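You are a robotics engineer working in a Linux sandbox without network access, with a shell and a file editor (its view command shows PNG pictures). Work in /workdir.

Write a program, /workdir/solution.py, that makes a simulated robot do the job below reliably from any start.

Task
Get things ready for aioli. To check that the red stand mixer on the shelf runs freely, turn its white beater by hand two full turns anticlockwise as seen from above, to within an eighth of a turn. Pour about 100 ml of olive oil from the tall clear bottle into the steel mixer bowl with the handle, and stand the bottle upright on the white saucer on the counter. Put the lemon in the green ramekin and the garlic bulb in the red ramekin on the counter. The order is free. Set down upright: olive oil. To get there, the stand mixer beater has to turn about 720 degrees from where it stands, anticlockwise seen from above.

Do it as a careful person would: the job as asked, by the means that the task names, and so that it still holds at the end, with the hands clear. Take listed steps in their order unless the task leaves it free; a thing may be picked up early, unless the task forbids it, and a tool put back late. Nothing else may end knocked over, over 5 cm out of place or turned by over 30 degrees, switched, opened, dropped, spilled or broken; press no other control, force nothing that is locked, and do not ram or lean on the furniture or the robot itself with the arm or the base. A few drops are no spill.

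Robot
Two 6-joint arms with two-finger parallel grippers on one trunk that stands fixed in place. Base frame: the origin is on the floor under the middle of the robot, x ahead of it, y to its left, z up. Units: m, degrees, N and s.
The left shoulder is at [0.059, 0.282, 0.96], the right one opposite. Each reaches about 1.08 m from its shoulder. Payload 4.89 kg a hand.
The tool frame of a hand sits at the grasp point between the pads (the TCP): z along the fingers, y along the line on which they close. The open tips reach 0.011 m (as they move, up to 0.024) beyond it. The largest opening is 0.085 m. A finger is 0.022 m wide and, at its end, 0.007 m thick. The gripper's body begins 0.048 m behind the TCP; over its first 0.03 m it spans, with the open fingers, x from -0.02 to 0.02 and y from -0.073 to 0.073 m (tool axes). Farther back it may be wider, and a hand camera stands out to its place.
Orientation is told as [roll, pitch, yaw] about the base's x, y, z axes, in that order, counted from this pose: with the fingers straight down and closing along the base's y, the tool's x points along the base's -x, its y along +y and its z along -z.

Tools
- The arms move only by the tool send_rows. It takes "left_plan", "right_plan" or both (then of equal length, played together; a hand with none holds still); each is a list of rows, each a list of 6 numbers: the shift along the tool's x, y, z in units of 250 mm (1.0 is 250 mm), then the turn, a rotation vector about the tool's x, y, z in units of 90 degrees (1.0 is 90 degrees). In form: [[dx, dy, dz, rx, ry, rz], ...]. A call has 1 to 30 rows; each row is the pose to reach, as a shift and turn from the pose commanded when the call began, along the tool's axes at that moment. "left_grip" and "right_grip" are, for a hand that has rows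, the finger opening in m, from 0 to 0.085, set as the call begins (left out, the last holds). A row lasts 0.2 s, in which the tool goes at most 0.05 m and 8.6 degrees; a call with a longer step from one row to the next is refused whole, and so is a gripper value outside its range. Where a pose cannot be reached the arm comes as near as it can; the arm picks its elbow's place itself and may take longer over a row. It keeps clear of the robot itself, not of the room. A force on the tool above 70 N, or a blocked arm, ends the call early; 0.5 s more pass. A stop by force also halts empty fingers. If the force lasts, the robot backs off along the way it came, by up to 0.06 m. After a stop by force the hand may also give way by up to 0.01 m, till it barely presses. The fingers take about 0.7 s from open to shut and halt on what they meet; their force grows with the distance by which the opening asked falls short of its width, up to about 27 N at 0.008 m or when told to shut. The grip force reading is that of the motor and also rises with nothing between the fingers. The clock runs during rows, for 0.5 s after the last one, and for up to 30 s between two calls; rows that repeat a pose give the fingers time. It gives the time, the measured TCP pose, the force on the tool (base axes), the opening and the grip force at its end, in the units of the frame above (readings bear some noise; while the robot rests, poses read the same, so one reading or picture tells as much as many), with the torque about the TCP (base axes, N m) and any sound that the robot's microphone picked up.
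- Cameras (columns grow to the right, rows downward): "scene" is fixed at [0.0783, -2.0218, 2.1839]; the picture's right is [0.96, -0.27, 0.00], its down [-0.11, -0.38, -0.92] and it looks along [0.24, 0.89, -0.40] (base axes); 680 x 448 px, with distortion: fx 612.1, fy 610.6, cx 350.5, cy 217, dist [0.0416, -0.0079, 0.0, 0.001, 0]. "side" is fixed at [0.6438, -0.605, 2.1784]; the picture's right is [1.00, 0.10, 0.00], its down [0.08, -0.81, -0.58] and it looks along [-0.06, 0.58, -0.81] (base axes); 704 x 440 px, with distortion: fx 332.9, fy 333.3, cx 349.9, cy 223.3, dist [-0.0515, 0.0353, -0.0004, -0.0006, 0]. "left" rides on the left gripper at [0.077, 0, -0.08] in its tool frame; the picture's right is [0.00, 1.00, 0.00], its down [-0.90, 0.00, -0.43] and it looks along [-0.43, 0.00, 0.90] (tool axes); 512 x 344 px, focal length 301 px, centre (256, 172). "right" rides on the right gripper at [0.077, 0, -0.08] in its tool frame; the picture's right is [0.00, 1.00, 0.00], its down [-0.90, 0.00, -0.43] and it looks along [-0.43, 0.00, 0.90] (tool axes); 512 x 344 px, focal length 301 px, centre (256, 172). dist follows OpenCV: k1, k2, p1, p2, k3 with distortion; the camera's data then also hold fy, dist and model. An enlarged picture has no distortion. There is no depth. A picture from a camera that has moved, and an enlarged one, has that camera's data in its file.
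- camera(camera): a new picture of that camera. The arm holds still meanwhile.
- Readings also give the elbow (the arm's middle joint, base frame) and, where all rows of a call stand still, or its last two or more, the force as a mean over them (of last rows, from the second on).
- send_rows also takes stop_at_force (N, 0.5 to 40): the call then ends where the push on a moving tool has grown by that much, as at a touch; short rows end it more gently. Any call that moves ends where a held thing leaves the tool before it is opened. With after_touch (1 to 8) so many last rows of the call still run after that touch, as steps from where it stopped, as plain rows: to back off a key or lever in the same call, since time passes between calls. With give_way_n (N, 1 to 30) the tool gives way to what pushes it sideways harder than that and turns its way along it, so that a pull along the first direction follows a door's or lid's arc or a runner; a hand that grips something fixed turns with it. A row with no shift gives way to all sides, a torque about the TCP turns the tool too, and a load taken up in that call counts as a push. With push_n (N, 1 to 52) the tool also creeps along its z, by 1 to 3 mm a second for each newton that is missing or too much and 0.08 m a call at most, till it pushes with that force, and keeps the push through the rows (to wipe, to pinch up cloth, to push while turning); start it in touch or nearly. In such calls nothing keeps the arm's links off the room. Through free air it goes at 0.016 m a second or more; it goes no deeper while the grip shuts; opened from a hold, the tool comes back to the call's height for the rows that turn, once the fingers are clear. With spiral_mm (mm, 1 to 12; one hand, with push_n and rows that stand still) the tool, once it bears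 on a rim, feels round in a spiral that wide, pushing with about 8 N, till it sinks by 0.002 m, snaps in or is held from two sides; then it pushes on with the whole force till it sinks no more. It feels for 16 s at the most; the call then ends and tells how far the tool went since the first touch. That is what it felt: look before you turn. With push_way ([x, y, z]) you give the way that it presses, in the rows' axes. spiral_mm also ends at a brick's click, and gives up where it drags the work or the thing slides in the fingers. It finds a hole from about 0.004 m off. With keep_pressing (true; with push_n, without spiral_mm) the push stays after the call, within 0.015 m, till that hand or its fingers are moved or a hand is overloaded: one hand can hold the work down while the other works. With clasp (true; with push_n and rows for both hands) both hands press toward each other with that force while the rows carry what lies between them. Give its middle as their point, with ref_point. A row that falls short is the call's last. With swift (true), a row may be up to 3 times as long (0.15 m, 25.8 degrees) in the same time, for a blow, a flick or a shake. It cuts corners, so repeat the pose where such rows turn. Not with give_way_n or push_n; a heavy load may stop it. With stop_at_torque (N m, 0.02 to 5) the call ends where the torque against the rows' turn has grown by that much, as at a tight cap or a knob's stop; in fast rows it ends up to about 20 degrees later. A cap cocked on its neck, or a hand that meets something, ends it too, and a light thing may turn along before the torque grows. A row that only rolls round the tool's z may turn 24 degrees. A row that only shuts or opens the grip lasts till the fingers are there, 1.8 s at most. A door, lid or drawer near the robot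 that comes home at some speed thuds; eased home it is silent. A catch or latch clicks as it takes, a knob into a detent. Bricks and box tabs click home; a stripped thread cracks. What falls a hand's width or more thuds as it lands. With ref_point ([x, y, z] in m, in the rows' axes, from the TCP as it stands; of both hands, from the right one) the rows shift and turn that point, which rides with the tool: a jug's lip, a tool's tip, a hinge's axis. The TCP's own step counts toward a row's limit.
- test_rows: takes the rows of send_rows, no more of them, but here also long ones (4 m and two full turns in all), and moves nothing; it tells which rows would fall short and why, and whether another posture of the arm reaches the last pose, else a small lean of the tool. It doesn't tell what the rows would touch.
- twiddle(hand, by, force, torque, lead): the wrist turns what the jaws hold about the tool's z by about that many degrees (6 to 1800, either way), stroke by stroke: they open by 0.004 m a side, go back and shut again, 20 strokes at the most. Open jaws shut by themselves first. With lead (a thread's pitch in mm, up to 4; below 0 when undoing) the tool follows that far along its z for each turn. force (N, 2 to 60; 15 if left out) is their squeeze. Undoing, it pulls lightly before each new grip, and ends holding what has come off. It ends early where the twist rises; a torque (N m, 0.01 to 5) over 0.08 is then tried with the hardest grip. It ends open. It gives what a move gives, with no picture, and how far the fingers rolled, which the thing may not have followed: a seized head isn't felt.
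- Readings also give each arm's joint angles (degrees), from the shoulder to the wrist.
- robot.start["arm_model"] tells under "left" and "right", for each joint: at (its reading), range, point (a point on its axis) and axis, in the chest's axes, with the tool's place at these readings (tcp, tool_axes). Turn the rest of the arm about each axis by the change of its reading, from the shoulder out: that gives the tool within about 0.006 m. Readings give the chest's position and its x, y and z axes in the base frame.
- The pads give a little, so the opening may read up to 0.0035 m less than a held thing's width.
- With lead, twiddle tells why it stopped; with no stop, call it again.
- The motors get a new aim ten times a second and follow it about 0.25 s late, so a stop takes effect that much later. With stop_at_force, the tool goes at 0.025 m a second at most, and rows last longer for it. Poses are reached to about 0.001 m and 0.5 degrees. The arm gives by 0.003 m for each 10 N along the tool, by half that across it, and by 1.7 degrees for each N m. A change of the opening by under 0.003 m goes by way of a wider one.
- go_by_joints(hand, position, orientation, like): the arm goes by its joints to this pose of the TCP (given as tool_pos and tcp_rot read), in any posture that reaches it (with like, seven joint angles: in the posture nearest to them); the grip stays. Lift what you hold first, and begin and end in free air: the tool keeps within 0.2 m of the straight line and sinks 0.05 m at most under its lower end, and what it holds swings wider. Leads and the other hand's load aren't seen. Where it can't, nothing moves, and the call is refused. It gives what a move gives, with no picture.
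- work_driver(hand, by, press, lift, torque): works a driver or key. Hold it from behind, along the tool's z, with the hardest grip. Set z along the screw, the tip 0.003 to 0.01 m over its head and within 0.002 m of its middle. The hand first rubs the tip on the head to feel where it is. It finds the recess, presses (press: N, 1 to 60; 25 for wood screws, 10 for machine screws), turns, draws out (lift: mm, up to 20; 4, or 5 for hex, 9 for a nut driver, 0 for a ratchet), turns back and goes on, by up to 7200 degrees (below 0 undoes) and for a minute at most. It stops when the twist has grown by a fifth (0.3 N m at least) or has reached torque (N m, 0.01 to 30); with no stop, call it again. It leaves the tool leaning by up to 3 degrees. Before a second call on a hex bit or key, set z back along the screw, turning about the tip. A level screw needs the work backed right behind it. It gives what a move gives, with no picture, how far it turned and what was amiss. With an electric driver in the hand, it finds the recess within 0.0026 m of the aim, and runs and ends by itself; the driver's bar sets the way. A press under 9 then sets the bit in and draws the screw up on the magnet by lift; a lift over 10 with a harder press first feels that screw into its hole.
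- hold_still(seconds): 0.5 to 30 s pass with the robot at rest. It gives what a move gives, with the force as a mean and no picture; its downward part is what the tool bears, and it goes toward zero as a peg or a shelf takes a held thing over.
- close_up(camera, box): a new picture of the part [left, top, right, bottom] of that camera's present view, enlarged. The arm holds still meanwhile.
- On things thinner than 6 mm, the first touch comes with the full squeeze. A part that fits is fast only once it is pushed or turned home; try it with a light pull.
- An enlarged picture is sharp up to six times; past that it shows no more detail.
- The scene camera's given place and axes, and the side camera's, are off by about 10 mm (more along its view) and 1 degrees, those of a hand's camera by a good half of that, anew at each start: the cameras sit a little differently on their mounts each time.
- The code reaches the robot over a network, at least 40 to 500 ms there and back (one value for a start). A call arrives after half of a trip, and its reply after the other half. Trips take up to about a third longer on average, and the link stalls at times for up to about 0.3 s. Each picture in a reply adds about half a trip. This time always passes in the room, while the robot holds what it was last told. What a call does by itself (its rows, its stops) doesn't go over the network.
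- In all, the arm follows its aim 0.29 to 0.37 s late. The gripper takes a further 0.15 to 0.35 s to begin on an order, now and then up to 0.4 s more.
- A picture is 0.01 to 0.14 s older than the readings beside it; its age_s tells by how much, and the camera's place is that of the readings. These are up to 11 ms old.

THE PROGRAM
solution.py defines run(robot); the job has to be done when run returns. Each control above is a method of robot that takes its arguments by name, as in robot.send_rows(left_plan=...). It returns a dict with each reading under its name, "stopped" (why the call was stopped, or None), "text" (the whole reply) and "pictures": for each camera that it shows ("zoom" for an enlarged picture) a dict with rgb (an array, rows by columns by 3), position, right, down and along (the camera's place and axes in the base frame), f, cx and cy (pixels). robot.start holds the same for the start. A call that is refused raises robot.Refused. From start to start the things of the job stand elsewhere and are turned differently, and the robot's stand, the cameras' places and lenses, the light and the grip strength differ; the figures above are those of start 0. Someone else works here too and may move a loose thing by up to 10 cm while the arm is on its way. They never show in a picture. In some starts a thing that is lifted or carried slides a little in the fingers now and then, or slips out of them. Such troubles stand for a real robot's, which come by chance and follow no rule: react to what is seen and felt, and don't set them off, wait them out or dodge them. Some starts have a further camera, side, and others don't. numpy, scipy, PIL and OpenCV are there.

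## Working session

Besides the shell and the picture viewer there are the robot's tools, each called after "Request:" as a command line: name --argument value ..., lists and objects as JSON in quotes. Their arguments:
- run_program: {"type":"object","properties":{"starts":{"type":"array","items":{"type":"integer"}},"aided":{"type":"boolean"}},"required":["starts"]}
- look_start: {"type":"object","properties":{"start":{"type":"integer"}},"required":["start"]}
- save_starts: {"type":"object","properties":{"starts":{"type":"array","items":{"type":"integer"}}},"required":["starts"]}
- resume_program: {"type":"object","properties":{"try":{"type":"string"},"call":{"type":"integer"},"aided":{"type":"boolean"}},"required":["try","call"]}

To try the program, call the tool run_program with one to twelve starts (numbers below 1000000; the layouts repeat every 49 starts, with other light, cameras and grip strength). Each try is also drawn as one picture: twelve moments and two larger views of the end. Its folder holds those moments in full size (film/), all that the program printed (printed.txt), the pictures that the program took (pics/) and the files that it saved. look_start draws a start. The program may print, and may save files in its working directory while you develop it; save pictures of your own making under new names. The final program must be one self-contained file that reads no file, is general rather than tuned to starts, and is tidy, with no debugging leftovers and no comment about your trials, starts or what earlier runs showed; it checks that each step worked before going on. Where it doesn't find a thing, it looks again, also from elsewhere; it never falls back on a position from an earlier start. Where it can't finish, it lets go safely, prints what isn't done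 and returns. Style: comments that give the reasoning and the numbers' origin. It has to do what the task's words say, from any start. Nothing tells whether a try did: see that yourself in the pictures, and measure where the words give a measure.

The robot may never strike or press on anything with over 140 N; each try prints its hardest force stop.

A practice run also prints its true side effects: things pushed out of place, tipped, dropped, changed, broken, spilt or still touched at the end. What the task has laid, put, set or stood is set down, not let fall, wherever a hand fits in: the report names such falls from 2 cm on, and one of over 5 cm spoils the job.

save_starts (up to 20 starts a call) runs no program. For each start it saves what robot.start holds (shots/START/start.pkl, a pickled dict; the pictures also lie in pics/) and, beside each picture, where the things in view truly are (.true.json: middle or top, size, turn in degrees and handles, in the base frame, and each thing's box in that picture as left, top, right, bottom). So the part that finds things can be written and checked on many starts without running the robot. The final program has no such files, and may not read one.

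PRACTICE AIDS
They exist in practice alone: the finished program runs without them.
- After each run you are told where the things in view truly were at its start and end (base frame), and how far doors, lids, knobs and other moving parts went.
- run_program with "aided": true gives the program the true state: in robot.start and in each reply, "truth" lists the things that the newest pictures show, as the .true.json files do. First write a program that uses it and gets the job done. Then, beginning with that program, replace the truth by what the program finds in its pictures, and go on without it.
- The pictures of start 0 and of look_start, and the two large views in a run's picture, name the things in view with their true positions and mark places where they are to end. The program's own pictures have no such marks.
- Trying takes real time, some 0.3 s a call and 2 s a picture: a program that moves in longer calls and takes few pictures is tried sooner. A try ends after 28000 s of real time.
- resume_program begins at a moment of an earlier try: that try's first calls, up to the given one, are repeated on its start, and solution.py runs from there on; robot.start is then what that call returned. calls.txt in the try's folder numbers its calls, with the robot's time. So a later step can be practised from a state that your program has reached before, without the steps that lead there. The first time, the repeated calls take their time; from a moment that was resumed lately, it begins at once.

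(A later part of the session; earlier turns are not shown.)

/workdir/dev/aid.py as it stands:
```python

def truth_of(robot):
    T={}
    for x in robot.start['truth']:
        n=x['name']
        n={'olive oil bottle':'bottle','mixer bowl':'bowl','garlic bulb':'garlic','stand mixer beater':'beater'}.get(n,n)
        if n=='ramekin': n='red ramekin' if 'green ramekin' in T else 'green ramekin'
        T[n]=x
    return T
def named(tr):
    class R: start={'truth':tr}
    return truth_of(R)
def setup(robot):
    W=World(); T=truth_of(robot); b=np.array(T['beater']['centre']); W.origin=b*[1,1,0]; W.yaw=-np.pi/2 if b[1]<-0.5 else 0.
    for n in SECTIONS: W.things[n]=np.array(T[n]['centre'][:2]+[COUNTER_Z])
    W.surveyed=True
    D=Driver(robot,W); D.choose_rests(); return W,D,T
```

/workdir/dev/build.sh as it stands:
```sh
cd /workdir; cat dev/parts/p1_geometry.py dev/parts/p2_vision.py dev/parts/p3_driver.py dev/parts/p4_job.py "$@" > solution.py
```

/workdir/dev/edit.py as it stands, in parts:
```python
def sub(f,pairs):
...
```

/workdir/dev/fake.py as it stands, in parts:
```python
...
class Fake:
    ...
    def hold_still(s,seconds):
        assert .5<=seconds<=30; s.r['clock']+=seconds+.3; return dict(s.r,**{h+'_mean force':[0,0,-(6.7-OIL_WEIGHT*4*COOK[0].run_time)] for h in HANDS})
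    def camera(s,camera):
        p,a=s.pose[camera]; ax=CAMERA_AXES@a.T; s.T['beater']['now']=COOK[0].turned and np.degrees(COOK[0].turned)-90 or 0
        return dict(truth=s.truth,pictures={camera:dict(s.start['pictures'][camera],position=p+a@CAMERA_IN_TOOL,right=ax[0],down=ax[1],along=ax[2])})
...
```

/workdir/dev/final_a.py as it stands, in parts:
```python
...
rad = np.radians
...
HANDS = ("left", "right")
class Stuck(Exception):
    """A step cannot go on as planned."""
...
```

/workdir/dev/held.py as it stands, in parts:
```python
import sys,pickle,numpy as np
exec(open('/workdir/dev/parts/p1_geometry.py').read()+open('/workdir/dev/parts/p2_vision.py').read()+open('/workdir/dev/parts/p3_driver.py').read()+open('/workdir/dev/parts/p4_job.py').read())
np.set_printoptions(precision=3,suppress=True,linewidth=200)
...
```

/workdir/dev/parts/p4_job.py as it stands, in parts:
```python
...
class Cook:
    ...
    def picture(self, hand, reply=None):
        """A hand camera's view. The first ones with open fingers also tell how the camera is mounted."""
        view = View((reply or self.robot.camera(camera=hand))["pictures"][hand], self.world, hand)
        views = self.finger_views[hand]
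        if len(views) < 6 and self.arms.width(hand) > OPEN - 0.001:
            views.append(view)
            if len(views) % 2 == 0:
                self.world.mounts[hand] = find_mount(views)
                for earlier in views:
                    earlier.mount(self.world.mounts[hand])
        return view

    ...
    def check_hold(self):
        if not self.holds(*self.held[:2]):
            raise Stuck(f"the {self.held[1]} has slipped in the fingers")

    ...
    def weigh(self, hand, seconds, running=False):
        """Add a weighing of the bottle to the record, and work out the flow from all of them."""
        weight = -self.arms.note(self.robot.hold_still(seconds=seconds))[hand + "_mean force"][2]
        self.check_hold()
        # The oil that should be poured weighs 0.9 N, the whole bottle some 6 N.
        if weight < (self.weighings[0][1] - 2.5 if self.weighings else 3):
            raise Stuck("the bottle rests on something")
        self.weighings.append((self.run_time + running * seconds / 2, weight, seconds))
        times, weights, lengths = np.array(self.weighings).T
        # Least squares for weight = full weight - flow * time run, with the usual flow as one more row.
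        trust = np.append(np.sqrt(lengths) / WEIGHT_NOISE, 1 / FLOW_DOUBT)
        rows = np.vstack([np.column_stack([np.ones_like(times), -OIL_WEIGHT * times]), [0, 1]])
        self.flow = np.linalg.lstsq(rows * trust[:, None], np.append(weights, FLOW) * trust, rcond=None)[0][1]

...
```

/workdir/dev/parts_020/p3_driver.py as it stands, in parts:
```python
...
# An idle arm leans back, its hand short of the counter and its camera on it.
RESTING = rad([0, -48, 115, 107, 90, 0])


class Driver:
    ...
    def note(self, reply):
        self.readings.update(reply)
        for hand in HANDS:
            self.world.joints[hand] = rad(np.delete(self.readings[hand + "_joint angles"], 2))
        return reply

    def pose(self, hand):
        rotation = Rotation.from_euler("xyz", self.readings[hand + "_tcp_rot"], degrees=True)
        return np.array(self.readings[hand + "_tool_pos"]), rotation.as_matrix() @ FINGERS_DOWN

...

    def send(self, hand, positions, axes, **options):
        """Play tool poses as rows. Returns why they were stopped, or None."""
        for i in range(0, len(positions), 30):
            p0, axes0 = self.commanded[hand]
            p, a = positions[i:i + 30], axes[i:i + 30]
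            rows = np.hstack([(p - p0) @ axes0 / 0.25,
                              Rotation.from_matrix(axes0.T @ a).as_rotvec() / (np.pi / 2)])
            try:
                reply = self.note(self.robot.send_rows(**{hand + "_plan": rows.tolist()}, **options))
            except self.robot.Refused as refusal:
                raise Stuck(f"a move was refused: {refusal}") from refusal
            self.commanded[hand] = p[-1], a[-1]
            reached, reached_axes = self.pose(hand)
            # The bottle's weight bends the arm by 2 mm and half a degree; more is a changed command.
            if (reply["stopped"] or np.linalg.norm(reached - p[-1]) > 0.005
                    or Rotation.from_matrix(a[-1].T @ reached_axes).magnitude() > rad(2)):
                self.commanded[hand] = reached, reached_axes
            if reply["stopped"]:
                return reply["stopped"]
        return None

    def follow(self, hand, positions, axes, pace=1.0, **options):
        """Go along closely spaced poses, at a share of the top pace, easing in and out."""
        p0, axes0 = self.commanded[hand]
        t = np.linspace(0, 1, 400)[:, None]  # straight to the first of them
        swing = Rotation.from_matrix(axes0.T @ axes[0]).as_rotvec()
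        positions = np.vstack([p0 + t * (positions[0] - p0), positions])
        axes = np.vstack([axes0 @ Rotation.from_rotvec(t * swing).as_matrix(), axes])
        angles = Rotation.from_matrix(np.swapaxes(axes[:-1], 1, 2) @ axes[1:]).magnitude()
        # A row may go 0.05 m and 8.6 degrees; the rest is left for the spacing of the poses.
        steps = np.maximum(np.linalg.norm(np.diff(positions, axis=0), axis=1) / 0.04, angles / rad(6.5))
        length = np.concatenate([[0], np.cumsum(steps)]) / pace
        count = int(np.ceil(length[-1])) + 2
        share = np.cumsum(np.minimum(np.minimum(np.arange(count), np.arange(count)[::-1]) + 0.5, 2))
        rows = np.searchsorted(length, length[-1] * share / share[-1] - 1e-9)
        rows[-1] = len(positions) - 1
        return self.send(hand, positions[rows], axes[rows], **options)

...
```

View /workdir/runs/026_start177/film.png

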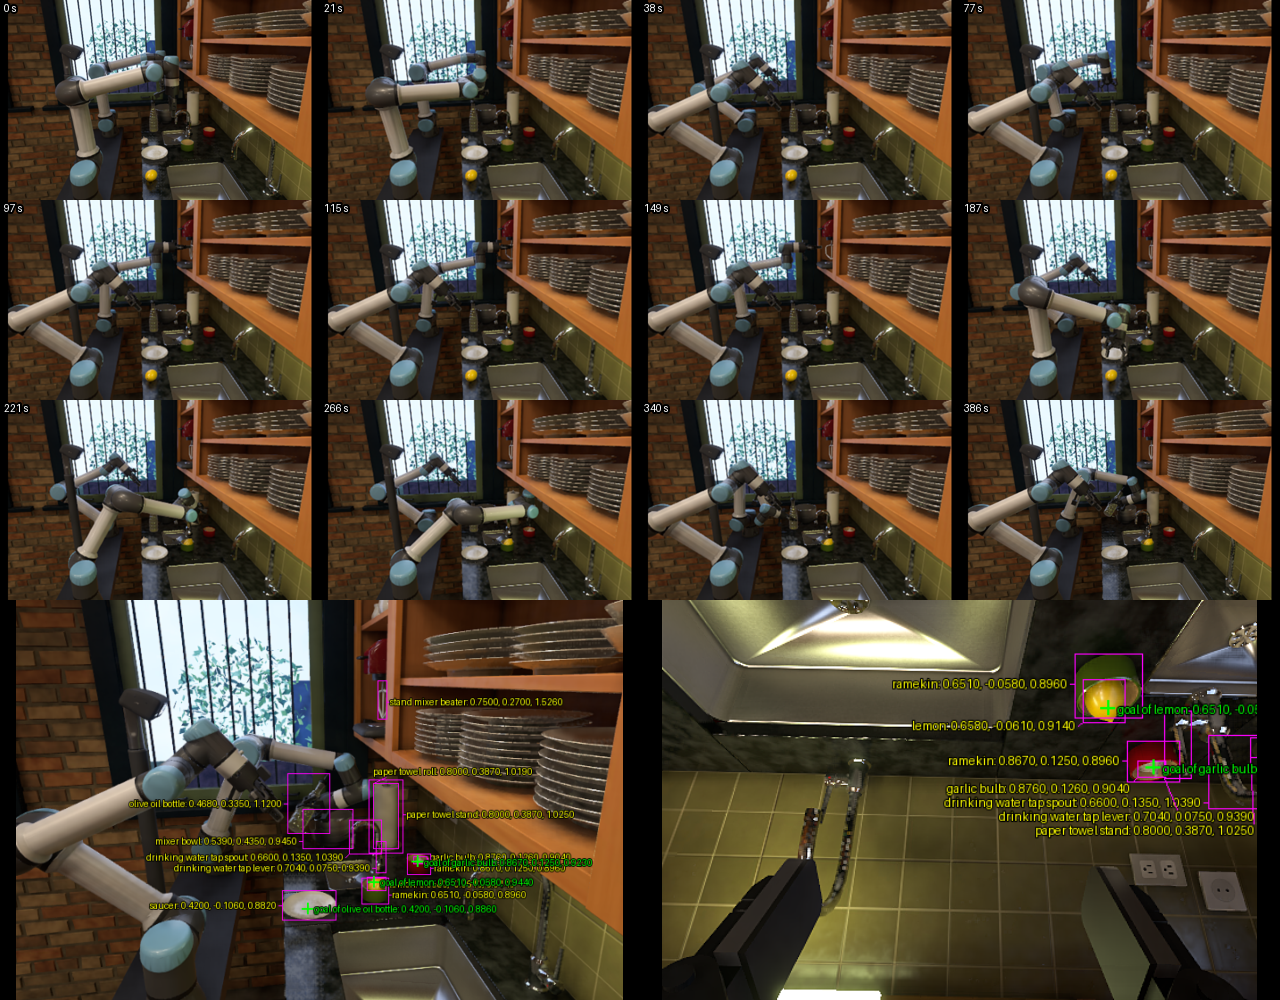

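```bash
cd /workdir; cat dev/fake.py | head -90; echo ------; cat dev/edit.py; echo ------; head -30 dev/offline.py; cat > solution.py <<'E'
def run(robot):
    r = robot.camera(camera="left")
    print(sorted(r)); print(r["text"])
    r = robot.hold_still(seconds=0.5)
    print(sorted(r)); print(r["text"])
E
```

```text
"""Kinematic stand-in for the robot, to catch crashes without a run."""
import sys,json,pickle,numpy as np,os
exec(open('/workdir/solution.py').read()); exec(open('/workdir/dev/aid.py').read())
class Fake:
    class Refused(Exception): pass
    def __init__(s,n):
        s.start=pickle.load(open(f'/workdir/shots/{n}/start.pkl','rb')); s.truth=json.load(open(f'/workdir/shots/{n}/pics/000_scene.true.json'))['things']
        have={(t['name'],tuple(t['centre'])) for t in s.truth}
        for f in('side','left','right'):
            for t in json.load(open(f'/workdir/shots/{n}/pics/000_{f}.true.json'))['things']:
                if (t['name'],tuple(t['centre'])) not in have: s.truth.append(t); have.add((t['name'],tuple(t['centre'])))
        s.start['truth']=s.truth; s.r=dict(s.start,stopped=None); s.T=named(s.truth); s.held={h:None for h in HANDS}; s.n=0
        s.pose={h:(np.array(s.r[h+'_tool_pos']),FINGERS_DOWN.copy()) for h in HANDS}; s.w=6.7
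    def send_rows(s,**k):
        for h in HANDS:
            if h+'_plan' in k:
                rows=np.array(k[h+'_plan']); assert 1<=len(rows)<=30; p0,a0=s.pose[h]; pl,al=p0,a0
                for r in rows:
                    p=p0+a0@r[:3]*.25; a=a0@Rotation.from_rotvec(r[3:]*np.pi/2).as_matrix()
                    assert np.linalg.norm(p-pl)<=.05 and Rotation.from_matrix(al.T@a).magnitude()<=rad(8.6),'step'
                    pl,al=p,a
                    if np.isnan(inverse(h,p,a)[0]): s.n+=1
                s.pose[h]=p,a; s.r['clock']+=.2*len(rows)+.7; q=inverse(h,p,a)
                if not np.isnan(q[0]): s.r[h+'_joint angles']=list(np.insert(np.degrees(q),2,0))
                s.r[h+'_tool_pos']=list(p); s.r[h+'_tcp_rot']=list(Rotation.from_matrix(a@FINGERS_DOWN).as_euler('xyz',degrees=True))
                if s.held[h]: n,off=s.held[h]; s.T[n]['centre']=list(p+a@off)
                if h+'_grip' in k:
                    g=k[h+'_grip']; assert 0<=g<=.085; s.held[h]=None
                    for n,w,d in(('lemon',.055,.02),('garlic',.055,.02),('bottle',.065,.08)):
                        if g<w and np.linalg.norm(p-s.T[n]['centre'])<d: g=w; s.held[h]=n,(s.T[n]['centre']-p)@a
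                    s.r[h+'_gripper_width']=g; s.r[h+'_finger_force']=10*bool(s.held[h])
                if k.get('stop_at_force')==4 and s.held[h]: return dict(s.r,stopped='touch')
        s.T['beater']['now']=COOK[0].turned and np.degrees(COOK[0].turned)-90 or 0
        return dict(s.r)
    def hold_still(s,seconds):
        assert .5<=seconds<=30; s.r['clock']+=seconds+.3; return dict(s.r,**{h+'_mean force':[0,0,-(6.7-OIL_WEIGHT*4*COOK[0].run_time)] for h in HANDS})
    def camera(s,camera):
        p,a=s.pose[camera]; ax=CAMERA_AXES@a.T; s.T['beater']['now']=COOK[0].turned and np.degrees(COOK[0].turned)-90 or 0
        return dict(truth=s.truth,pictures={camera:dict(s.start['pictures'][camera],position=p+a@CAMERA_IN_TOOL,right=ax[0],down=ax[1],along=ax[2])})
COOK=[0]; oi=Cook.__init__
def ni(s,r): oi(s,r); COOK[0]=s
Cook.__init__=ni
def find_pitch(*a): return COOK[0].pitch
def find_mount(v): return np.zeros(6)
def find_room(v,near=None):
    W=World(); b=np.array(f.T['beater']['centre']); W.origin=b*[1,1,0]; W.yaw=-np.pi/2 if b[1]<-0.5 else 0.; return np.array([*W.to_room(np.zeros(3))[:2],-W.yaw])+np.random.normal(0,1,3)*[.022,.022,.02]*(1.3 if near is None else .25)
def find_thing(name,views,places):
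    t=f.T[name]; y=rad(t.get('yaw',0))
    if name=='beater': return .8,np.array([*t['centre'][:2],0,COOK[0].world.yaw+rad(90+t['now'])])
    return .8,np.array([*(np.array([*t['centre'][:2],places[0][2]])-(name=='bowl')*0.0185*level(y)),y])
View.share=lambda s,c:np.ones((344,512),'f4')
import time,warnings; warnings.simplefilter('ignore')
FAIL=[]; _fp=find_path
def find_path(*a):
    r=_fp(*a)
    if r is None: FAIL.append('x')
    return r
_tr=Driver.travel
def tr(s,*a,**k):
    try: _tr(s,*a,**k)
    except NoWay: FAIL.append('NOWAY'); raise
    if FAIL and FAIL[-1]=='x': FAIL.append('ok')
Driver.travel=tr
PL=[]; _pp=Cook.plan_pour
def pp(s,*a):
    r=_pp(s,*a)
    if s.held: PL.append(f'{a[0][0]} {1000*r[0]:.0f} {np.degrees(r[1]):.0f} {np.degrees(r[2]):.0f}')
    return r
Cook.plan_pour=pp
os.makedirs('/tmp/fake',exist_ok=True); os.chdir('/tmp/fake')
for n in sys.argv[1:]:
    f=Fake(n); t0=time.time()
    if os.environ.get('FIRST'):
        try: c=Cook(f); c.find_all(); r=c.world.unseen
        except Stuck as e: r=e
        print(n,r,f.n,round(time.time()-t0),FAIL,flush=True)
    else:
        import io,contextlib; o=io.StringIO()
        with contextlib.redirect_stdout(o): run(f)
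        print(n,[l for l in o.getvalue().splitlines() if not l.startswith('Done')],f.n,round(time.time()-t0),FAIL,PL,flush=True); PL.clear()
    FAIL.clear()
------
def sub(f,pairs):
    s=open(f).read()
    for a,b in pairs:
        if isinstance(a,tuple):
            i=s.index(a[0]); j=s.index(a[1],i) if a[1] else len(s); s=s[:i]+b+s[j:]
        else:
            assert s.count(a)==1,(s.count(a),a); s=s.replace(a,b)
    open(f,'w').write(s)
------
import sys,json,pickle
exec(open('/workdir/solution.py').read())
class R: pass
for s in sys.argv[1:]:
    r=R(); r.start=pickle.load(open(f'/workdir/shots/{s}/start.pkl','rb')); r.start['truth']=json.load(open(f'/workdir/shots/{s}/pics/000_scene.true.json'))['things']
    print(s,end=' '); run(r)
```

Request:
resume_program --try "026_start177" --call 1

```text
start 177: the program ran to its end; ended at 8 s after 2 calls; force stops 0; side effects: none; picture: runs/027_start177/film.png
truly, at the start (base frame, m): stand mixer beater middle [0.75, 0.27, 1.526], turned to 0.0 degrees (shut 0.0, open 180.0); olive oil bottle middle [0.439, 0.275, 1.022], turned 68.0 degrees; mixer bowl middle [0.539, 0.435, 0.945], turned 179.0 degrees; saucer middle [0.42, -0.106, 0.882], turned 106.0 degrees; lemon middle [0.387, -0.348, 0.898], turned -122.0 degrees; ramekin middle [0.651, -0.058, 0.896], turned -79.0 degrees; garlic bulb middle [0.359, 0.073, 0.896], turned -16.0 degrees; ramekin middle [0.867, 0.125, 0.896], turned -162.0 degrees; drinking water tap spout middle [0.66, 0.135, 1.039], turned to 0.0 degrees (shut 0.0, open 60.0); mixer plug middle [0.731, 0.476, 1.416], turned 90.0 degrees; paper towel roll middle [0.8, 0.387, 1.019], turned -90.0 degrees; dinner plate middle [0.84, -0.25, 1.409], turned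 -90.0 degrees; dinner plate middle [0.84, -0.251, 1.423], turned -90.0 degrees; dinner plate middle [0.84, -0.249, 1.438], turned -90.0 degrees; dinner plate middle [0.84, -0.25, 1.452], turned -90.0 degrees; dinner plate middle [0.84, -0.251, 1.466], turned -90.0 degrees
truly, at the end (base frame, m): stand mixer beater middle [0.75, 0.27, 1.526], turned to 0.0 degrees (shut 0.0, open 180.0); olive oil bottle middle [0.439, 0.275, 1.022], turned 68.0 degrees; mixer bowl middle [0.539, 0.435, 0.945], turned 179.0 degrees; saucer middle [0.42, -0.106, 0.882], turned 106.0 degrees; lemon middle [0.387, -0.348, 0.898], turned -122.0 degrees; ramekin middle [0.651, -0.058, 0.896], turned -79.0 degrees; garlic bulb middle [0.359, 0.073, 0.896], turned -16.0 degrees; ramekin middle [0.867, 0.125, 0.896], turned -162.0 degrees; drinking water tap spout middle [0.66, 0.135, 1.039], turned to 0.0 degrees (shut 0.0, open 60.0); mixer plug middle [0.731, 0.476, 1.416], turned 90.0 degrees; paper towel roll middle [0.8, 0.387, 1.019], turned -90.0 degrees; drinking water tap lever middle [0.704, 0.075, 0.939], turned to 0.0 degrees (shut 0.0, open 40.0); salad plate middle [0.84, -0.525, 1.409], turned -90.0 degrees; salad plate middle [0.84, -0.526, 1.423], turned -90.0 degrees; stand mixer middle [0.82, 0.27, 1.507], turned -90.0 degrees; salad plate middle [0.84, -0.524, 1.438], turned -90.0 degrees
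truly, parts that move: stand mixer beater turns from 0 (shut) to 180 (open) degrees: 0 at the start, 0 to 0 on the way, 0 at the end; drinking water tap spout turns from 0 (shut) to 60 (open) degrees: 0 at the start, 0 to 0 on the way, 0 at the end; drinking water tap lever turns from 0 (shut) to 40 (open) degrees: 0 at the start, 0 to 0 on the way, 0 at the end
['pictures', 'stopped', 'taken', 'text']
taken
['chest axes', 'chest position', 'clock', 'left_elbow', 'left_finger_force', 'left_ft_torque', 'left_gripper_width', 'left_joint angles', 'left_mean force', 'left_tcp_rot', 'left_tool_pos', 'left_wrist_force', 'pictures', 'right_elbow', 'right_finger_force', 'right_ft_torque', 'right_gripper_width', 'right_joint angles', 'right_mean force', 'right_tcp_rot', 'right_tool_pos', 'right_wrist_force', 'stopped', 'text']
clock: 7.6
left_tool_pos: [0.5129, 0.282, 1.2294]
left_tcp_rot: [0.0, 0.0, 0.0]
left_wrist_force: [0.5, -0.7, -0.3]
left_mean force: [0.32, 0.01, -0.04]
left_ft_torque: [0.01, -0.04, 0.0]
left_gripper_width: 0.0854
left_finger_force: 0.1
left_joint angles: [0.5, -3.8, 0.0, 80.9, 77.1, 90.0, 0.5]
left_elbow: [0.0349, 0.4129, 1.3828]
right_tool_pos: [0.4607, -0.4753, 1.2494]
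right_tcp_rot: [-24.9, -1.9, -25.7]
right_wrist_force: [-0.1, 0.2, -0.1]
right_mean force: [-0.21, -0.12, 0.08]
right_ft_torque: [-0.02, 0.03, -0.01]
right_gripper_width: 0.0851
right_finger_force: 0.1
right_joint angles: [-12.5, -8.1, 0.0, 84.0, 71.6, 114.6, 14.5]
right_elbow: [0.0026, -0.3996, 1.383]
chest position: [-0.0001, 0.0001, 0.9602]
chest axes: [[1.0, 0.0, 0.0], [0.0, 1.0, 0.0], [0.0, 0.0, 1.0]]
```

```bash
cd /workdir; sh dev/build.sh; md5sum solution.py
```

```text
11cc94e5cfda49992110078425d684f0  solution.py
```

```bash
cd /workdir/dev; rm -rf parts_023; cp -r parts parts_023; python3 - <<'E'
from edit import sub
sub('parts/p3_driver.py',[
('''RESTING = rad([0, -48, 115, 107, 90, 0])
''','''RESTING = rad([0, -48, 115, 107, 90, 0])
CALL_TRIES = 6  # a controller that breaks off so many calls running is taken to be out of order
'''),
(('''    def send(self, hand, positions, axes, **options):''','''    def follow('''),
'''    def off(self, hand, p, axes):
        """How far the hand is from poses. Up to 1 may be sag: the bottle makes 2 mm and half a degree."""
        reached, reached_axes = self.pose(hand)
        return np.maximum(np.linalg.norm(p - reached, axis=-1) / 0.005,
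                          Rotation.from_matrix(reached_axes.T @ axes).magnitude() / rad(2))

    def call(self, tool, **arguments):
        """Call one of the robot's tools. Returns the reply, or None if the controller broke the call off.

        Time has then passed and the robot may have moved, so its readings are fetched anew.
        """
        with contextlib.suppress(self.robot.Refused):
            return self.note(getattr(self.robot, tool)(**arguments))
        # These two give the readings and move nothing.
        for idle, how in [("hold_still", {"seconds": 0.5}), ("send_rows", {"left_plan": [[0] * 6]})] * CALL_TRIES:
            with contextlib.suppress(self.robot.Refused):
                self.note(getattr(self.robot, idle)(**how))
                break
        else:
            raise Stuck("the controller gives no readings")
        for hand in HANDS:
            if hand + "_plan" not in arguments and self.off(hand, *self.commanded[hand]) > 2:
                self.commanded[hand] = self.pose(hand)
                raise Stuck(f"the {hand} hand has left its place in a call that was broken off")
        return None

    def insist(self, tool, **arguments):
        """The reply to a call that moves nothing, which is repeated if it is broken off."""
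        for _ in range(CALL_TRIES):
            reply = self.call(tool, **arguments)
            if reply:
                return reply
        raise Stuck(f"the controller keeps breaking off {tool}")

    def send(self, hand, positions, axes, **options):
        """Play tool poses as rows. Returns why they were stopped, or None."""
        done = broken = 0
        while done < len(positions):
            p0, axes0 = self.commanded[hand]
            p, a = np.vstack([[p0], positions[done:done + 30]]), np.vstack([[axes0], axes[done:done + 30]])
            rows = np.hstack([(p - p0) @ axes0 / 0.25,
                              Rotation.from_matrix(axes0.T @ a).as_rotvec() / (np.pi / 2)])[1:]
            reply = self.call("send_rows", **{hand + "_plan": rows.tolist()}, **options)
            stopped = reply and reply["stopped"]
            # Of a call that was broken off, any number of rows may have run: it goes on with the nearest.
            last = len(rows) if reply else np.argmin(self.off(hand, p, a))
            done, broken = (done + last, 0) if reply else (done + max(last - 1, 0), broken + 1)
            on_course = not stopped and self.off(hand, p[last], a[last]) <= 1
            self.commanded[hand] = (p[last], a[last]) if on_course else self.pose(hand)
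            if stopped:
                return stopped
            if broken == CALL_TRIES:
                raise Stuck("the controller keeps breaking off a move")
        return None

'''),
])
sub('parts/p4_job.py',[
('''(reply or self.robot.camera(camera=hand))''','''(reply or self.arms.insist("camera", camera=hand))'''),
('''        weight = -self.arms.note(self.robot.hold_still(seconds=seconds))[hand + "_mean force"][2]
        self.check_hold()
''','''        # While the oil runs there is no time to repeat a weighing; the clock then carries on alone.
        reply = (self.arms.call if running else self.arms.insist)("hold_still", seconds=seconds)
        self.check_hold()
        if not reply:
            return
        weight = -reply[hand + "_mean force"][2]
'''),
])
E
grep -n "self.robot" parts/*.py; sed -n '/def pour(self/,/def stand_bottle/p' parts/p4_job.py
```

```text
parts/p3_driver.py:13:        self.robot, self.world = robot, world
parts/p3_driver.py:50:        with contextlib.suppress(self.robot.Refused):
parts/p3_driver.py:51:            return self.note(getattr(self.robot, tool)(**arguments))
parts/p3_driver.py:54:            with contextlib.suppress(self.robot.Refused):
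parts/p3_driver.py:55:                self.note(getattr(self.robot, idle)(**how))
parts/p4_job.py:108:        self.robot = robot
parts/p4_job.py:236:        start = self.robot.start
    def pour(self, hand):
        """Pour by weight: four fifths at first, then what a long weighing finds missing."""
        for aim, settle in ((0.8 * OIL_WANTED, 30), (OIL_WANTED, 15), (OIL_WANTED, 15)):
            if self.poured() > aim - 6:
                continue
            tip = self.over_bowl(hand)
            try:
                if tip(POUR_TILT):
                    raise Stuck("the bottle has met something over the bowl")
                before, began = self.run_time + TIPPING_TIME, self.arms.readings["clock"]
                while True:
                    self.run_time = before + self.arms.readings["clock"] - began
                    left = aim / max(self.flow, 1.0) - self.run_time
                    if left < 0.5:
                        break
                    self.weigh(hand, min(left, 5), running=True)
            finally:
                tip(SAFE_TILT)
            self.weigh(hand, settle)

    def stand_bottle(self, hand):
```

```bash
cd /workdir; ls dev/parts; wc -l dev/parts/*; cat dev/parts/p3_driver.py
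```

```text
p1_geometry.py
p2_vision.py
p3_driver.py
p4_job.py
  380 dev/parts/p1_geometry.py
  364 dev/parts/p2_vision.py
  226 dev/parts/p3_driver.py
  734 dev/parts/p4_job.py
 1704 total

# --------------------------------------------------------------------------------- moving
FREE_GAP = 0.03  # kept from everything on the way through free air
# An idle arm leans back, its hand short of the counter and its camera on it.
RESTING = rad([0, -48, 115, 107, 90, 0])
CALL_TRIES = 6  # a controller that breaks off so many calls running is taken to be out of order


class Driver:
    """Moves the arms and keeps the world's record of them up to date."""

    def __init__(self, robot, world):
        self.robot, self.world = robot, world
        self.rng = np.random.default_rng(0)
        self.readings = {}
        self.note(robot.start)
        # Rows count from the pose last commanded, not from the measured one.
        self.commanded = {hand: self.pose(hand) for hand in HANDS}
        self.rest = {}
        world.opening = {hand: min(self.width(hand), OPEN) for hand in HANDS}

    def note(self, reply):
        self.readings.update(reply)
        for hand in HANDS:
            self.world.joints[hand] = rad(np.delete(self.readings[hand + "_joint angles"], 2))
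        return reply

    def pose(self, hand):
        rotation = Rotation.from_euler("xyz", self.readings[hand + "_tcp_rot"], degrees=True)
        return np.array(self.readings[hand + "_tool_pos"]), rotation.as_matrix() @ FINGERS_DOWN

    def width(self, hand):
        return self.readings[hand + "_gripper_width"]

    def squeeze(self, hand):
        """The fingers' force on what is between them. Shut on nothing, the motor reads high too."""
        return self.readings[hand + "_finger_force"] * (self.width(hand) > 0.008)

    def off(self, hand, p, axes):
        """How far the hand is from poses. Up to 1 may be sag: the bottle makes 2 mm and half a degree."""
        reached, reached_axes = self.pose(hand)
        return np.maximum(np.linalg.norm(p - reached, axis=-1) / 0.005,
                          Rotation.from_matrix(reached_axes.T @ axes).magnitude() / rad(2))

    def call(self, tool, **arguments):
        """Call one of the robot's tools. Returns the reply, or None if the controller broke the call off.

        Time has then passed and the robot may have moved, so its readings are fetched anew.
        """
        with contextlib.suppress(self.robot.Refused):
            return self.note(getattr(self.robot, tool)(**arguments))
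        # These two give the readings and move nothing.
        for idle, how in [("hold_still", {"seconds": 0.5}), ("send_rows", {"left_plan": [[0] * 6]})] * CALL_TRIES:
            with contextlib.suppress(self.robot.Refused):
                self.note(getattr(self.robot, idle)(**how))
                break
        else:
            raise Stuck("the controller gives no readings")
        for hand in HANDS:
            if hand + "_plan" not in arguments and self.off(hand, *self.commanded[hand]) > 2:
                self.commanded[hand] = self.pose(hand)
                raise Stuck(f"the {hand} hand has left its place in a call that was broken off")
        return None

    def insist(self, tool, **arguments):
        """The reply to a call that moves nothing, which is repeated if it is broken off."""
        for _ in range(CALL_TRIES):
            reply = self.call(tool, **arguments)
            if reply:
                return reply
        raise Stuck(f"the controller keeps breaking off {tool}")

    def send(self, hand, positions, axes, **options):
        """Play tool poses as rows. Returns why they were stopped, or None."""
        done = broken = 0
        while done < len(positions):
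            p0, axes0 = self.commanded[hand]
            p, a = np.vstack([[p0], positions[done:done + 30]]), np.vstack([[axes0], axes[done:done + 30]])
            rows = np.hstack([(p - p0) @ axes0 / 0.25,
                              Rotation.from_matrix(axes0.T @ a).as_rotvec() / (np.pi / 2)])[1:]
            reply = self.call("send_rows", **{hand + "_plan": rows.tolist()}, **options)
            stopped = reply and reply["stopped"]
            # Of a call that was broken off, any number of rows may have run: it goes on with the nearest.
            last = len(rows) if reply else np.argmin(self.off(hand, p, a))
            done, broken = (done + last, 0) if reply else (done + max(last - 1, 0), broken + 1)
            on_course = not stopped and self.off(hand, p[last], a[last]) <= 1
            self.commanded[hand] = (p[last], a[last]) if on_course else self.pose(hand)
            if stopped:
                return stopped
            if broken == CALL_TRIES:
                raise Stuck("the controller keeps breaking off a move")
        return None

    def follow(self, hand, positions, axes, pace=1.0, **options):
        """Go along closely spaced poses, at a share of the top pace, easing in and out."""
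        p0, axes0 = self.commanded[hand]
        t = np.linspace(0, 1, 400)[:, None]  # straight to the first of them
        swing = Rotation.from_matrix(axes0.T @ axes[0]).as_rotvec()
        positions = np.vstack([p0 + t * (positions[0] - p0), positions])
        axes = np.vstack([axes0 @ Rotation.from_rotvec(t * swing).as_matrix(), axes])
        angles = Rotation.from_matrix(np.swapaxes(axes[:-1], 1, 2) @ axes[1:]).magnitude()
        # A row may go 0.05 m and 8.6 degrees; the rest is left for the spacing of the poses.
        steps = np.maximum(np.linalg.norm(np.diff(positions, axis=0), axis=1) / 0.04, angles / rad(6.5))
        length = np.concatenate([[0], np.cumsum(steps)]) / pace
        count = int(np.ceil(length[-1])) + 2
        share = np.cumsum(np.minimum(np.minimum(np.arange(count), np.arange(count)[::-1]) + 0.5, 2))
        rows = np.searchsorted(length, length[-1] * share / share[-1] - 1e-9)
        rows[-1] = len(positions) - 1
        return self.send(hand, positions[rows], axes[rows], **options)

    def line(self, hand, p, axes=None, pace=1.0, **options):
        """Go straight to a pose. Returns why it was stopped, or None."""
        return self.follow(hand, p[None], (self.commanded[hand][1] if axes is None else axes)[None], pace, **options)

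    def shift(self, hand, by, pace=1.0, **options):
        return self.line(hand, self.commanded[hand][0] + by, None, pace, **options)

    def grip(self, hand, opening):
        """Set the fingers and wait for them: they take up to 0.75 s to begin and 0.7 s to travel."""
        p, axes = self.commanded[hand]
        self.send(hand, np.array([p] * 6), np.array([axes] * 6), **{hand + "_grip": float(opening)})
        self.world.opening[hand] = float(np.clip(self.width(hand), 0, OPEN))
        return self.width(hand)

    def travel(self, hand, start, goal, joints_of, draw, weight, pace, skip=()):
        """Plan and go a free way between two states, which joints_of turns into joints."""
        ends = np.array([start, goal])
        at_ends = self.world.gap(hand, joints_of(ends), skip) - 0.004
        for margin in (FREE_GAP, 0.015, 0.006):

            def is_free(states):
                # Where an end lies close to something, the gap may open up gradually.
                away = np.linalg.norm((states[:, None] - ends) * weight, axis=2)
                needed = np.minimum(margin, (at_ends + 0.1 * away).min(1))
                return self.world.gap(hand, joints_of(states), skip) >= np.maximum(needed, -0.05)

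            path = find_path(start, goal, is_free, draw, weight, self.rng)
            if path is not None:
                break
        else:
            raise NoWay(f"the {hand} arm finds no free way")
        q = joints_of(densify(path, weight))
        positions, axes, _ = forward(hand, q[~np.isnan(q[:, 0])])
        stopped = self.follow(hand, positions, axes, pace)
        if stopped:
            raise Stuck(stopped)
        if np.linalg.norm(self.pose(hand)[0] - positions[-1]) > 0.015:
            raise Stuck(f"the {hand} arm fell short of its goal")

    def go(self, hand, q, pace=1.0, skip=()):
        """Take a free way to these joints."""
        self.travel(hand, self.world.joints[hand], q, lambda states: states,
                    lambda: self.rng.uniform(JOINT_LOW, JOINT_HIGH), JOINT_WEIGHT, pace, skip)

    def withdraw(self, hand):
        """If a hand starts down among the things, draw it back level over the counter's edge."""
        if self.width(hand) < OPEN - 0.005 and self.grip(hand, OPEN) < OPEN - 0.005:
            raise Stuck(f"the {hand} hand is caught in something, which any move would drag along")
        p, axes = self.commanded[hand]
        if p[2] < COUNTER_Z + BOTTLE_HEIGHT:
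            way = p - np.arange(0, 0.2, 0.01)[:, None] * level(self.world.yaw)
            gap = self.world.gap(hand, inverse(hand, way, np.broadcast_to(axes, (len(way), 3, 3))))
            self.grip(hand, 0.0)
            self.line(hand, way[np.argmax(np.minimum(gap, FREE_GAP))], pace=0.1)
            self.grip(hand, OPEN)

    def choose_rests(self):
        """For each arm, the roomy posture nearest to the usual resting one."""
        for hand in HANDS:
            q = RESTING + self.rng.normal(0, 1, (600, 6)) * np.linspace(0, 0.4, 600)[:, None]
            q = np.clip(q, JOINT_LOW, JOINT_HIGH)
            cost = np.linalg.norm((q - RESTING) * JOINT_WEIGHT, axis=1) - 10 * np.minimum(self.world.gap(hand, q), 0.05)
            self.rest[hand] = q[np.argmin(cost)]

    def park(self, hand):
        if np.abs(self.world.joints[hand] - self.rest[hand]).max() > rad(3):
            self.go(hand, self.rest[hand])

    def gap_alone(self, hand, q, *args, **options):
        """The gap for these joints once the other arm is at rest."""
        idle = other(hand)
        kept, self.world.joints[idle] = self.world.joints[idle], self.rest[idle]
        gaps = self.world.gap(hand, q, *args, **options)
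        self.world.joints[idle] = kept
        return gaps

    def viewpoint(self, hand, target, size, distance, elevation, skip=(), unlike=()):
        """(cost, joints) of the best place to look at a ball of this size around a target from.

        distance and elevation are ranges for the camera; unlike are earlier places of a camera,
        from whose lines of sight this one should differ.
        """
        count = 8000
        rise = rad(self.rng.uniform(*elevation, count))[:, None]
        back = np.cos(rise) * level(self.rng.uniform(-np.pi, np.pi, count)) + np.sin(rise) * UP
        eye = target + self.rng.uniform(*distance, count)[:, None] * back
        y = unit(np.cross(back, self.rng.normal(size=(count, 3))))
        # The angle from the fingers' direction to the middle of what they, or a fruit, leave free of the picture.
        aim = rad(17 if self.world.load[hand] is None else 8)
        axes = tool_axes(y, -np.cos(aim) * back - np.sin(aim) * np.cross(y, back))
        q = inverse(hand, eye - axes @ CAMERA_IN_TOOL, axes)
        keep = np.flatnonzero(~np.isnan(q[:, 0]))[:1500]
        if not len(keep):
            return np.inf, None
        q, eye, back = q[keep], eye[keep], back[keep]
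        alone = self.world.load[other(hand)] is None  # else the other arm stays where it is
        gap = (self.gap_alone if alone else self.world.gap)(hand, q)
        t = np.linspace(0.15, 0.85, 12)
        sight = eye[:, None] + t[:, None] * (target - eye)[:, None]
        clear = self.world.distance(sight, tuple(skip) + ("unknown",))
        if not alone:
            clear = np.minimum(clear, self.world.to_robot(sight, hand))
        hidden = np.clip(1 - (clear / (size * t)).min(1), 0, 2)
        cost = (0.5 * np.linalg.norm((q - self.world.joints[hand]) * JOINT_WEIGHT, axis=1) + strain(q)
                + hidden + 20 * np.maximum(0.04 - gap, 0) + np.linalg.norm(eye - target, axis=1))
        for earlier in unlike:
            cost += 2 * np.maximum(rad(35) - np.arccos(np.clip(back @ unit(earlier - target), -1, 1)), 0)
        cost[gap < 0.02] = np.inf
        return cost.min(), q[np.argmin(cost)]


def strain(q):
    """A cost that is 0 in the middle of the joints' ranges and reaches 0.3 at an end."""
    room = np.minimum(q - JOINT_LOW, JOINT_HIGH - q).min(-1)
    return np.nan_to_num(0.3 * np.maximum(1 - room / rad(20), 0), nan=9)
```

```bash
cd /workdir; grep -n "def \|^class " dev/parts/p4_job.py; cat dev/build.sh
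```

```text
38:def stroke_path(angles):
54:def bottle_axes(heading, pitch, lean=(0.0, 0.0)):
64:def side_grip(foot, heading):
69:def bottle_poses(states, pitch):
74:def bottle_state(p, axes, pitch):
82:def bottle_balls(pitch):
89:def pour_states(bowl, heading, swing, short, tilt):
99:def merit(gap, q, enough):
104:class Cook:
107:    def __init__(self, robot):
120:    def picture(self, hand, reply=None):
132:    def look(self, target, size, distance, elevation, hands, skip=(), unlike=()):
143:    def look_at(self, name, hands, earlier=(), wider=0.0):
152:    def counter(self, step):
157:    def survey(self, hands, views=(), most=9):
174:    def search(self, name, views, places):
180:    def record(self, name, at):
185:    def recognise(self, name, views, within=np.inf):
197:    def locate(self, name, *hands):
216:    def approach(self, name, hand, go):
234:    def find_all(self):
268:    def beater_poses(self, heading, tips, drop=0.0):
275:    def plan_beater(self):
292:    def find_beater(self, hand):
306:    def read_beater(self, hand):
314:    def turn_beater(self):
336:    def stroke(self, hand, heading, missing):
359:    def plan_pick(self, hand, fruit, slant):
379:    def plan_place(self, hand, fruit, cup, picked):
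403:    def holds(self, hand, name):
407:    def take(self, hand, name, p, load):
423:    def release(self, hand, at):
429:    def check_hold(self):
433:    def pick(self, hand, fruit, slant):
434:        def hover():
448:    def place(self, hand, fruit, cup):
450:        def hover():
466:    def lies_in(self, fruit, cup, hand):
480:    def put_in(self, fruit, cup):
481:        def worth(option):
501:    def plan_side_grip(self, hand, pitch, foot, near=None):
519:    def plan_pour(self, hand, pitch, near):
536:    def saucer_floor(self):
539:    def carry(self, hand, goal):
549:    def heading(self, hand):
552:    def stays(self, name, hand):
561:    def weigh(self, hand, seconds, running=False):
579:    def poured(self):
582:    def take_bottle(self, hand):
583:        def hover():
603:    def over_bowl(self, hand):
605:        def tip(end):
619:    def pour(self, hand):
639:    def stand_bottle(self, hand):
662:    def oil(self):
663:        def worst(option):
684:    def on_saucer(self):
689:    def let_go(self):
712:def run(robot):
cd /workdir; cat dev/parts/p1_geometry.py dev/parts/p2_vision.py dev/parts/p3_driver.py dev/parts/p4_job.py "$@" > solution.py
```

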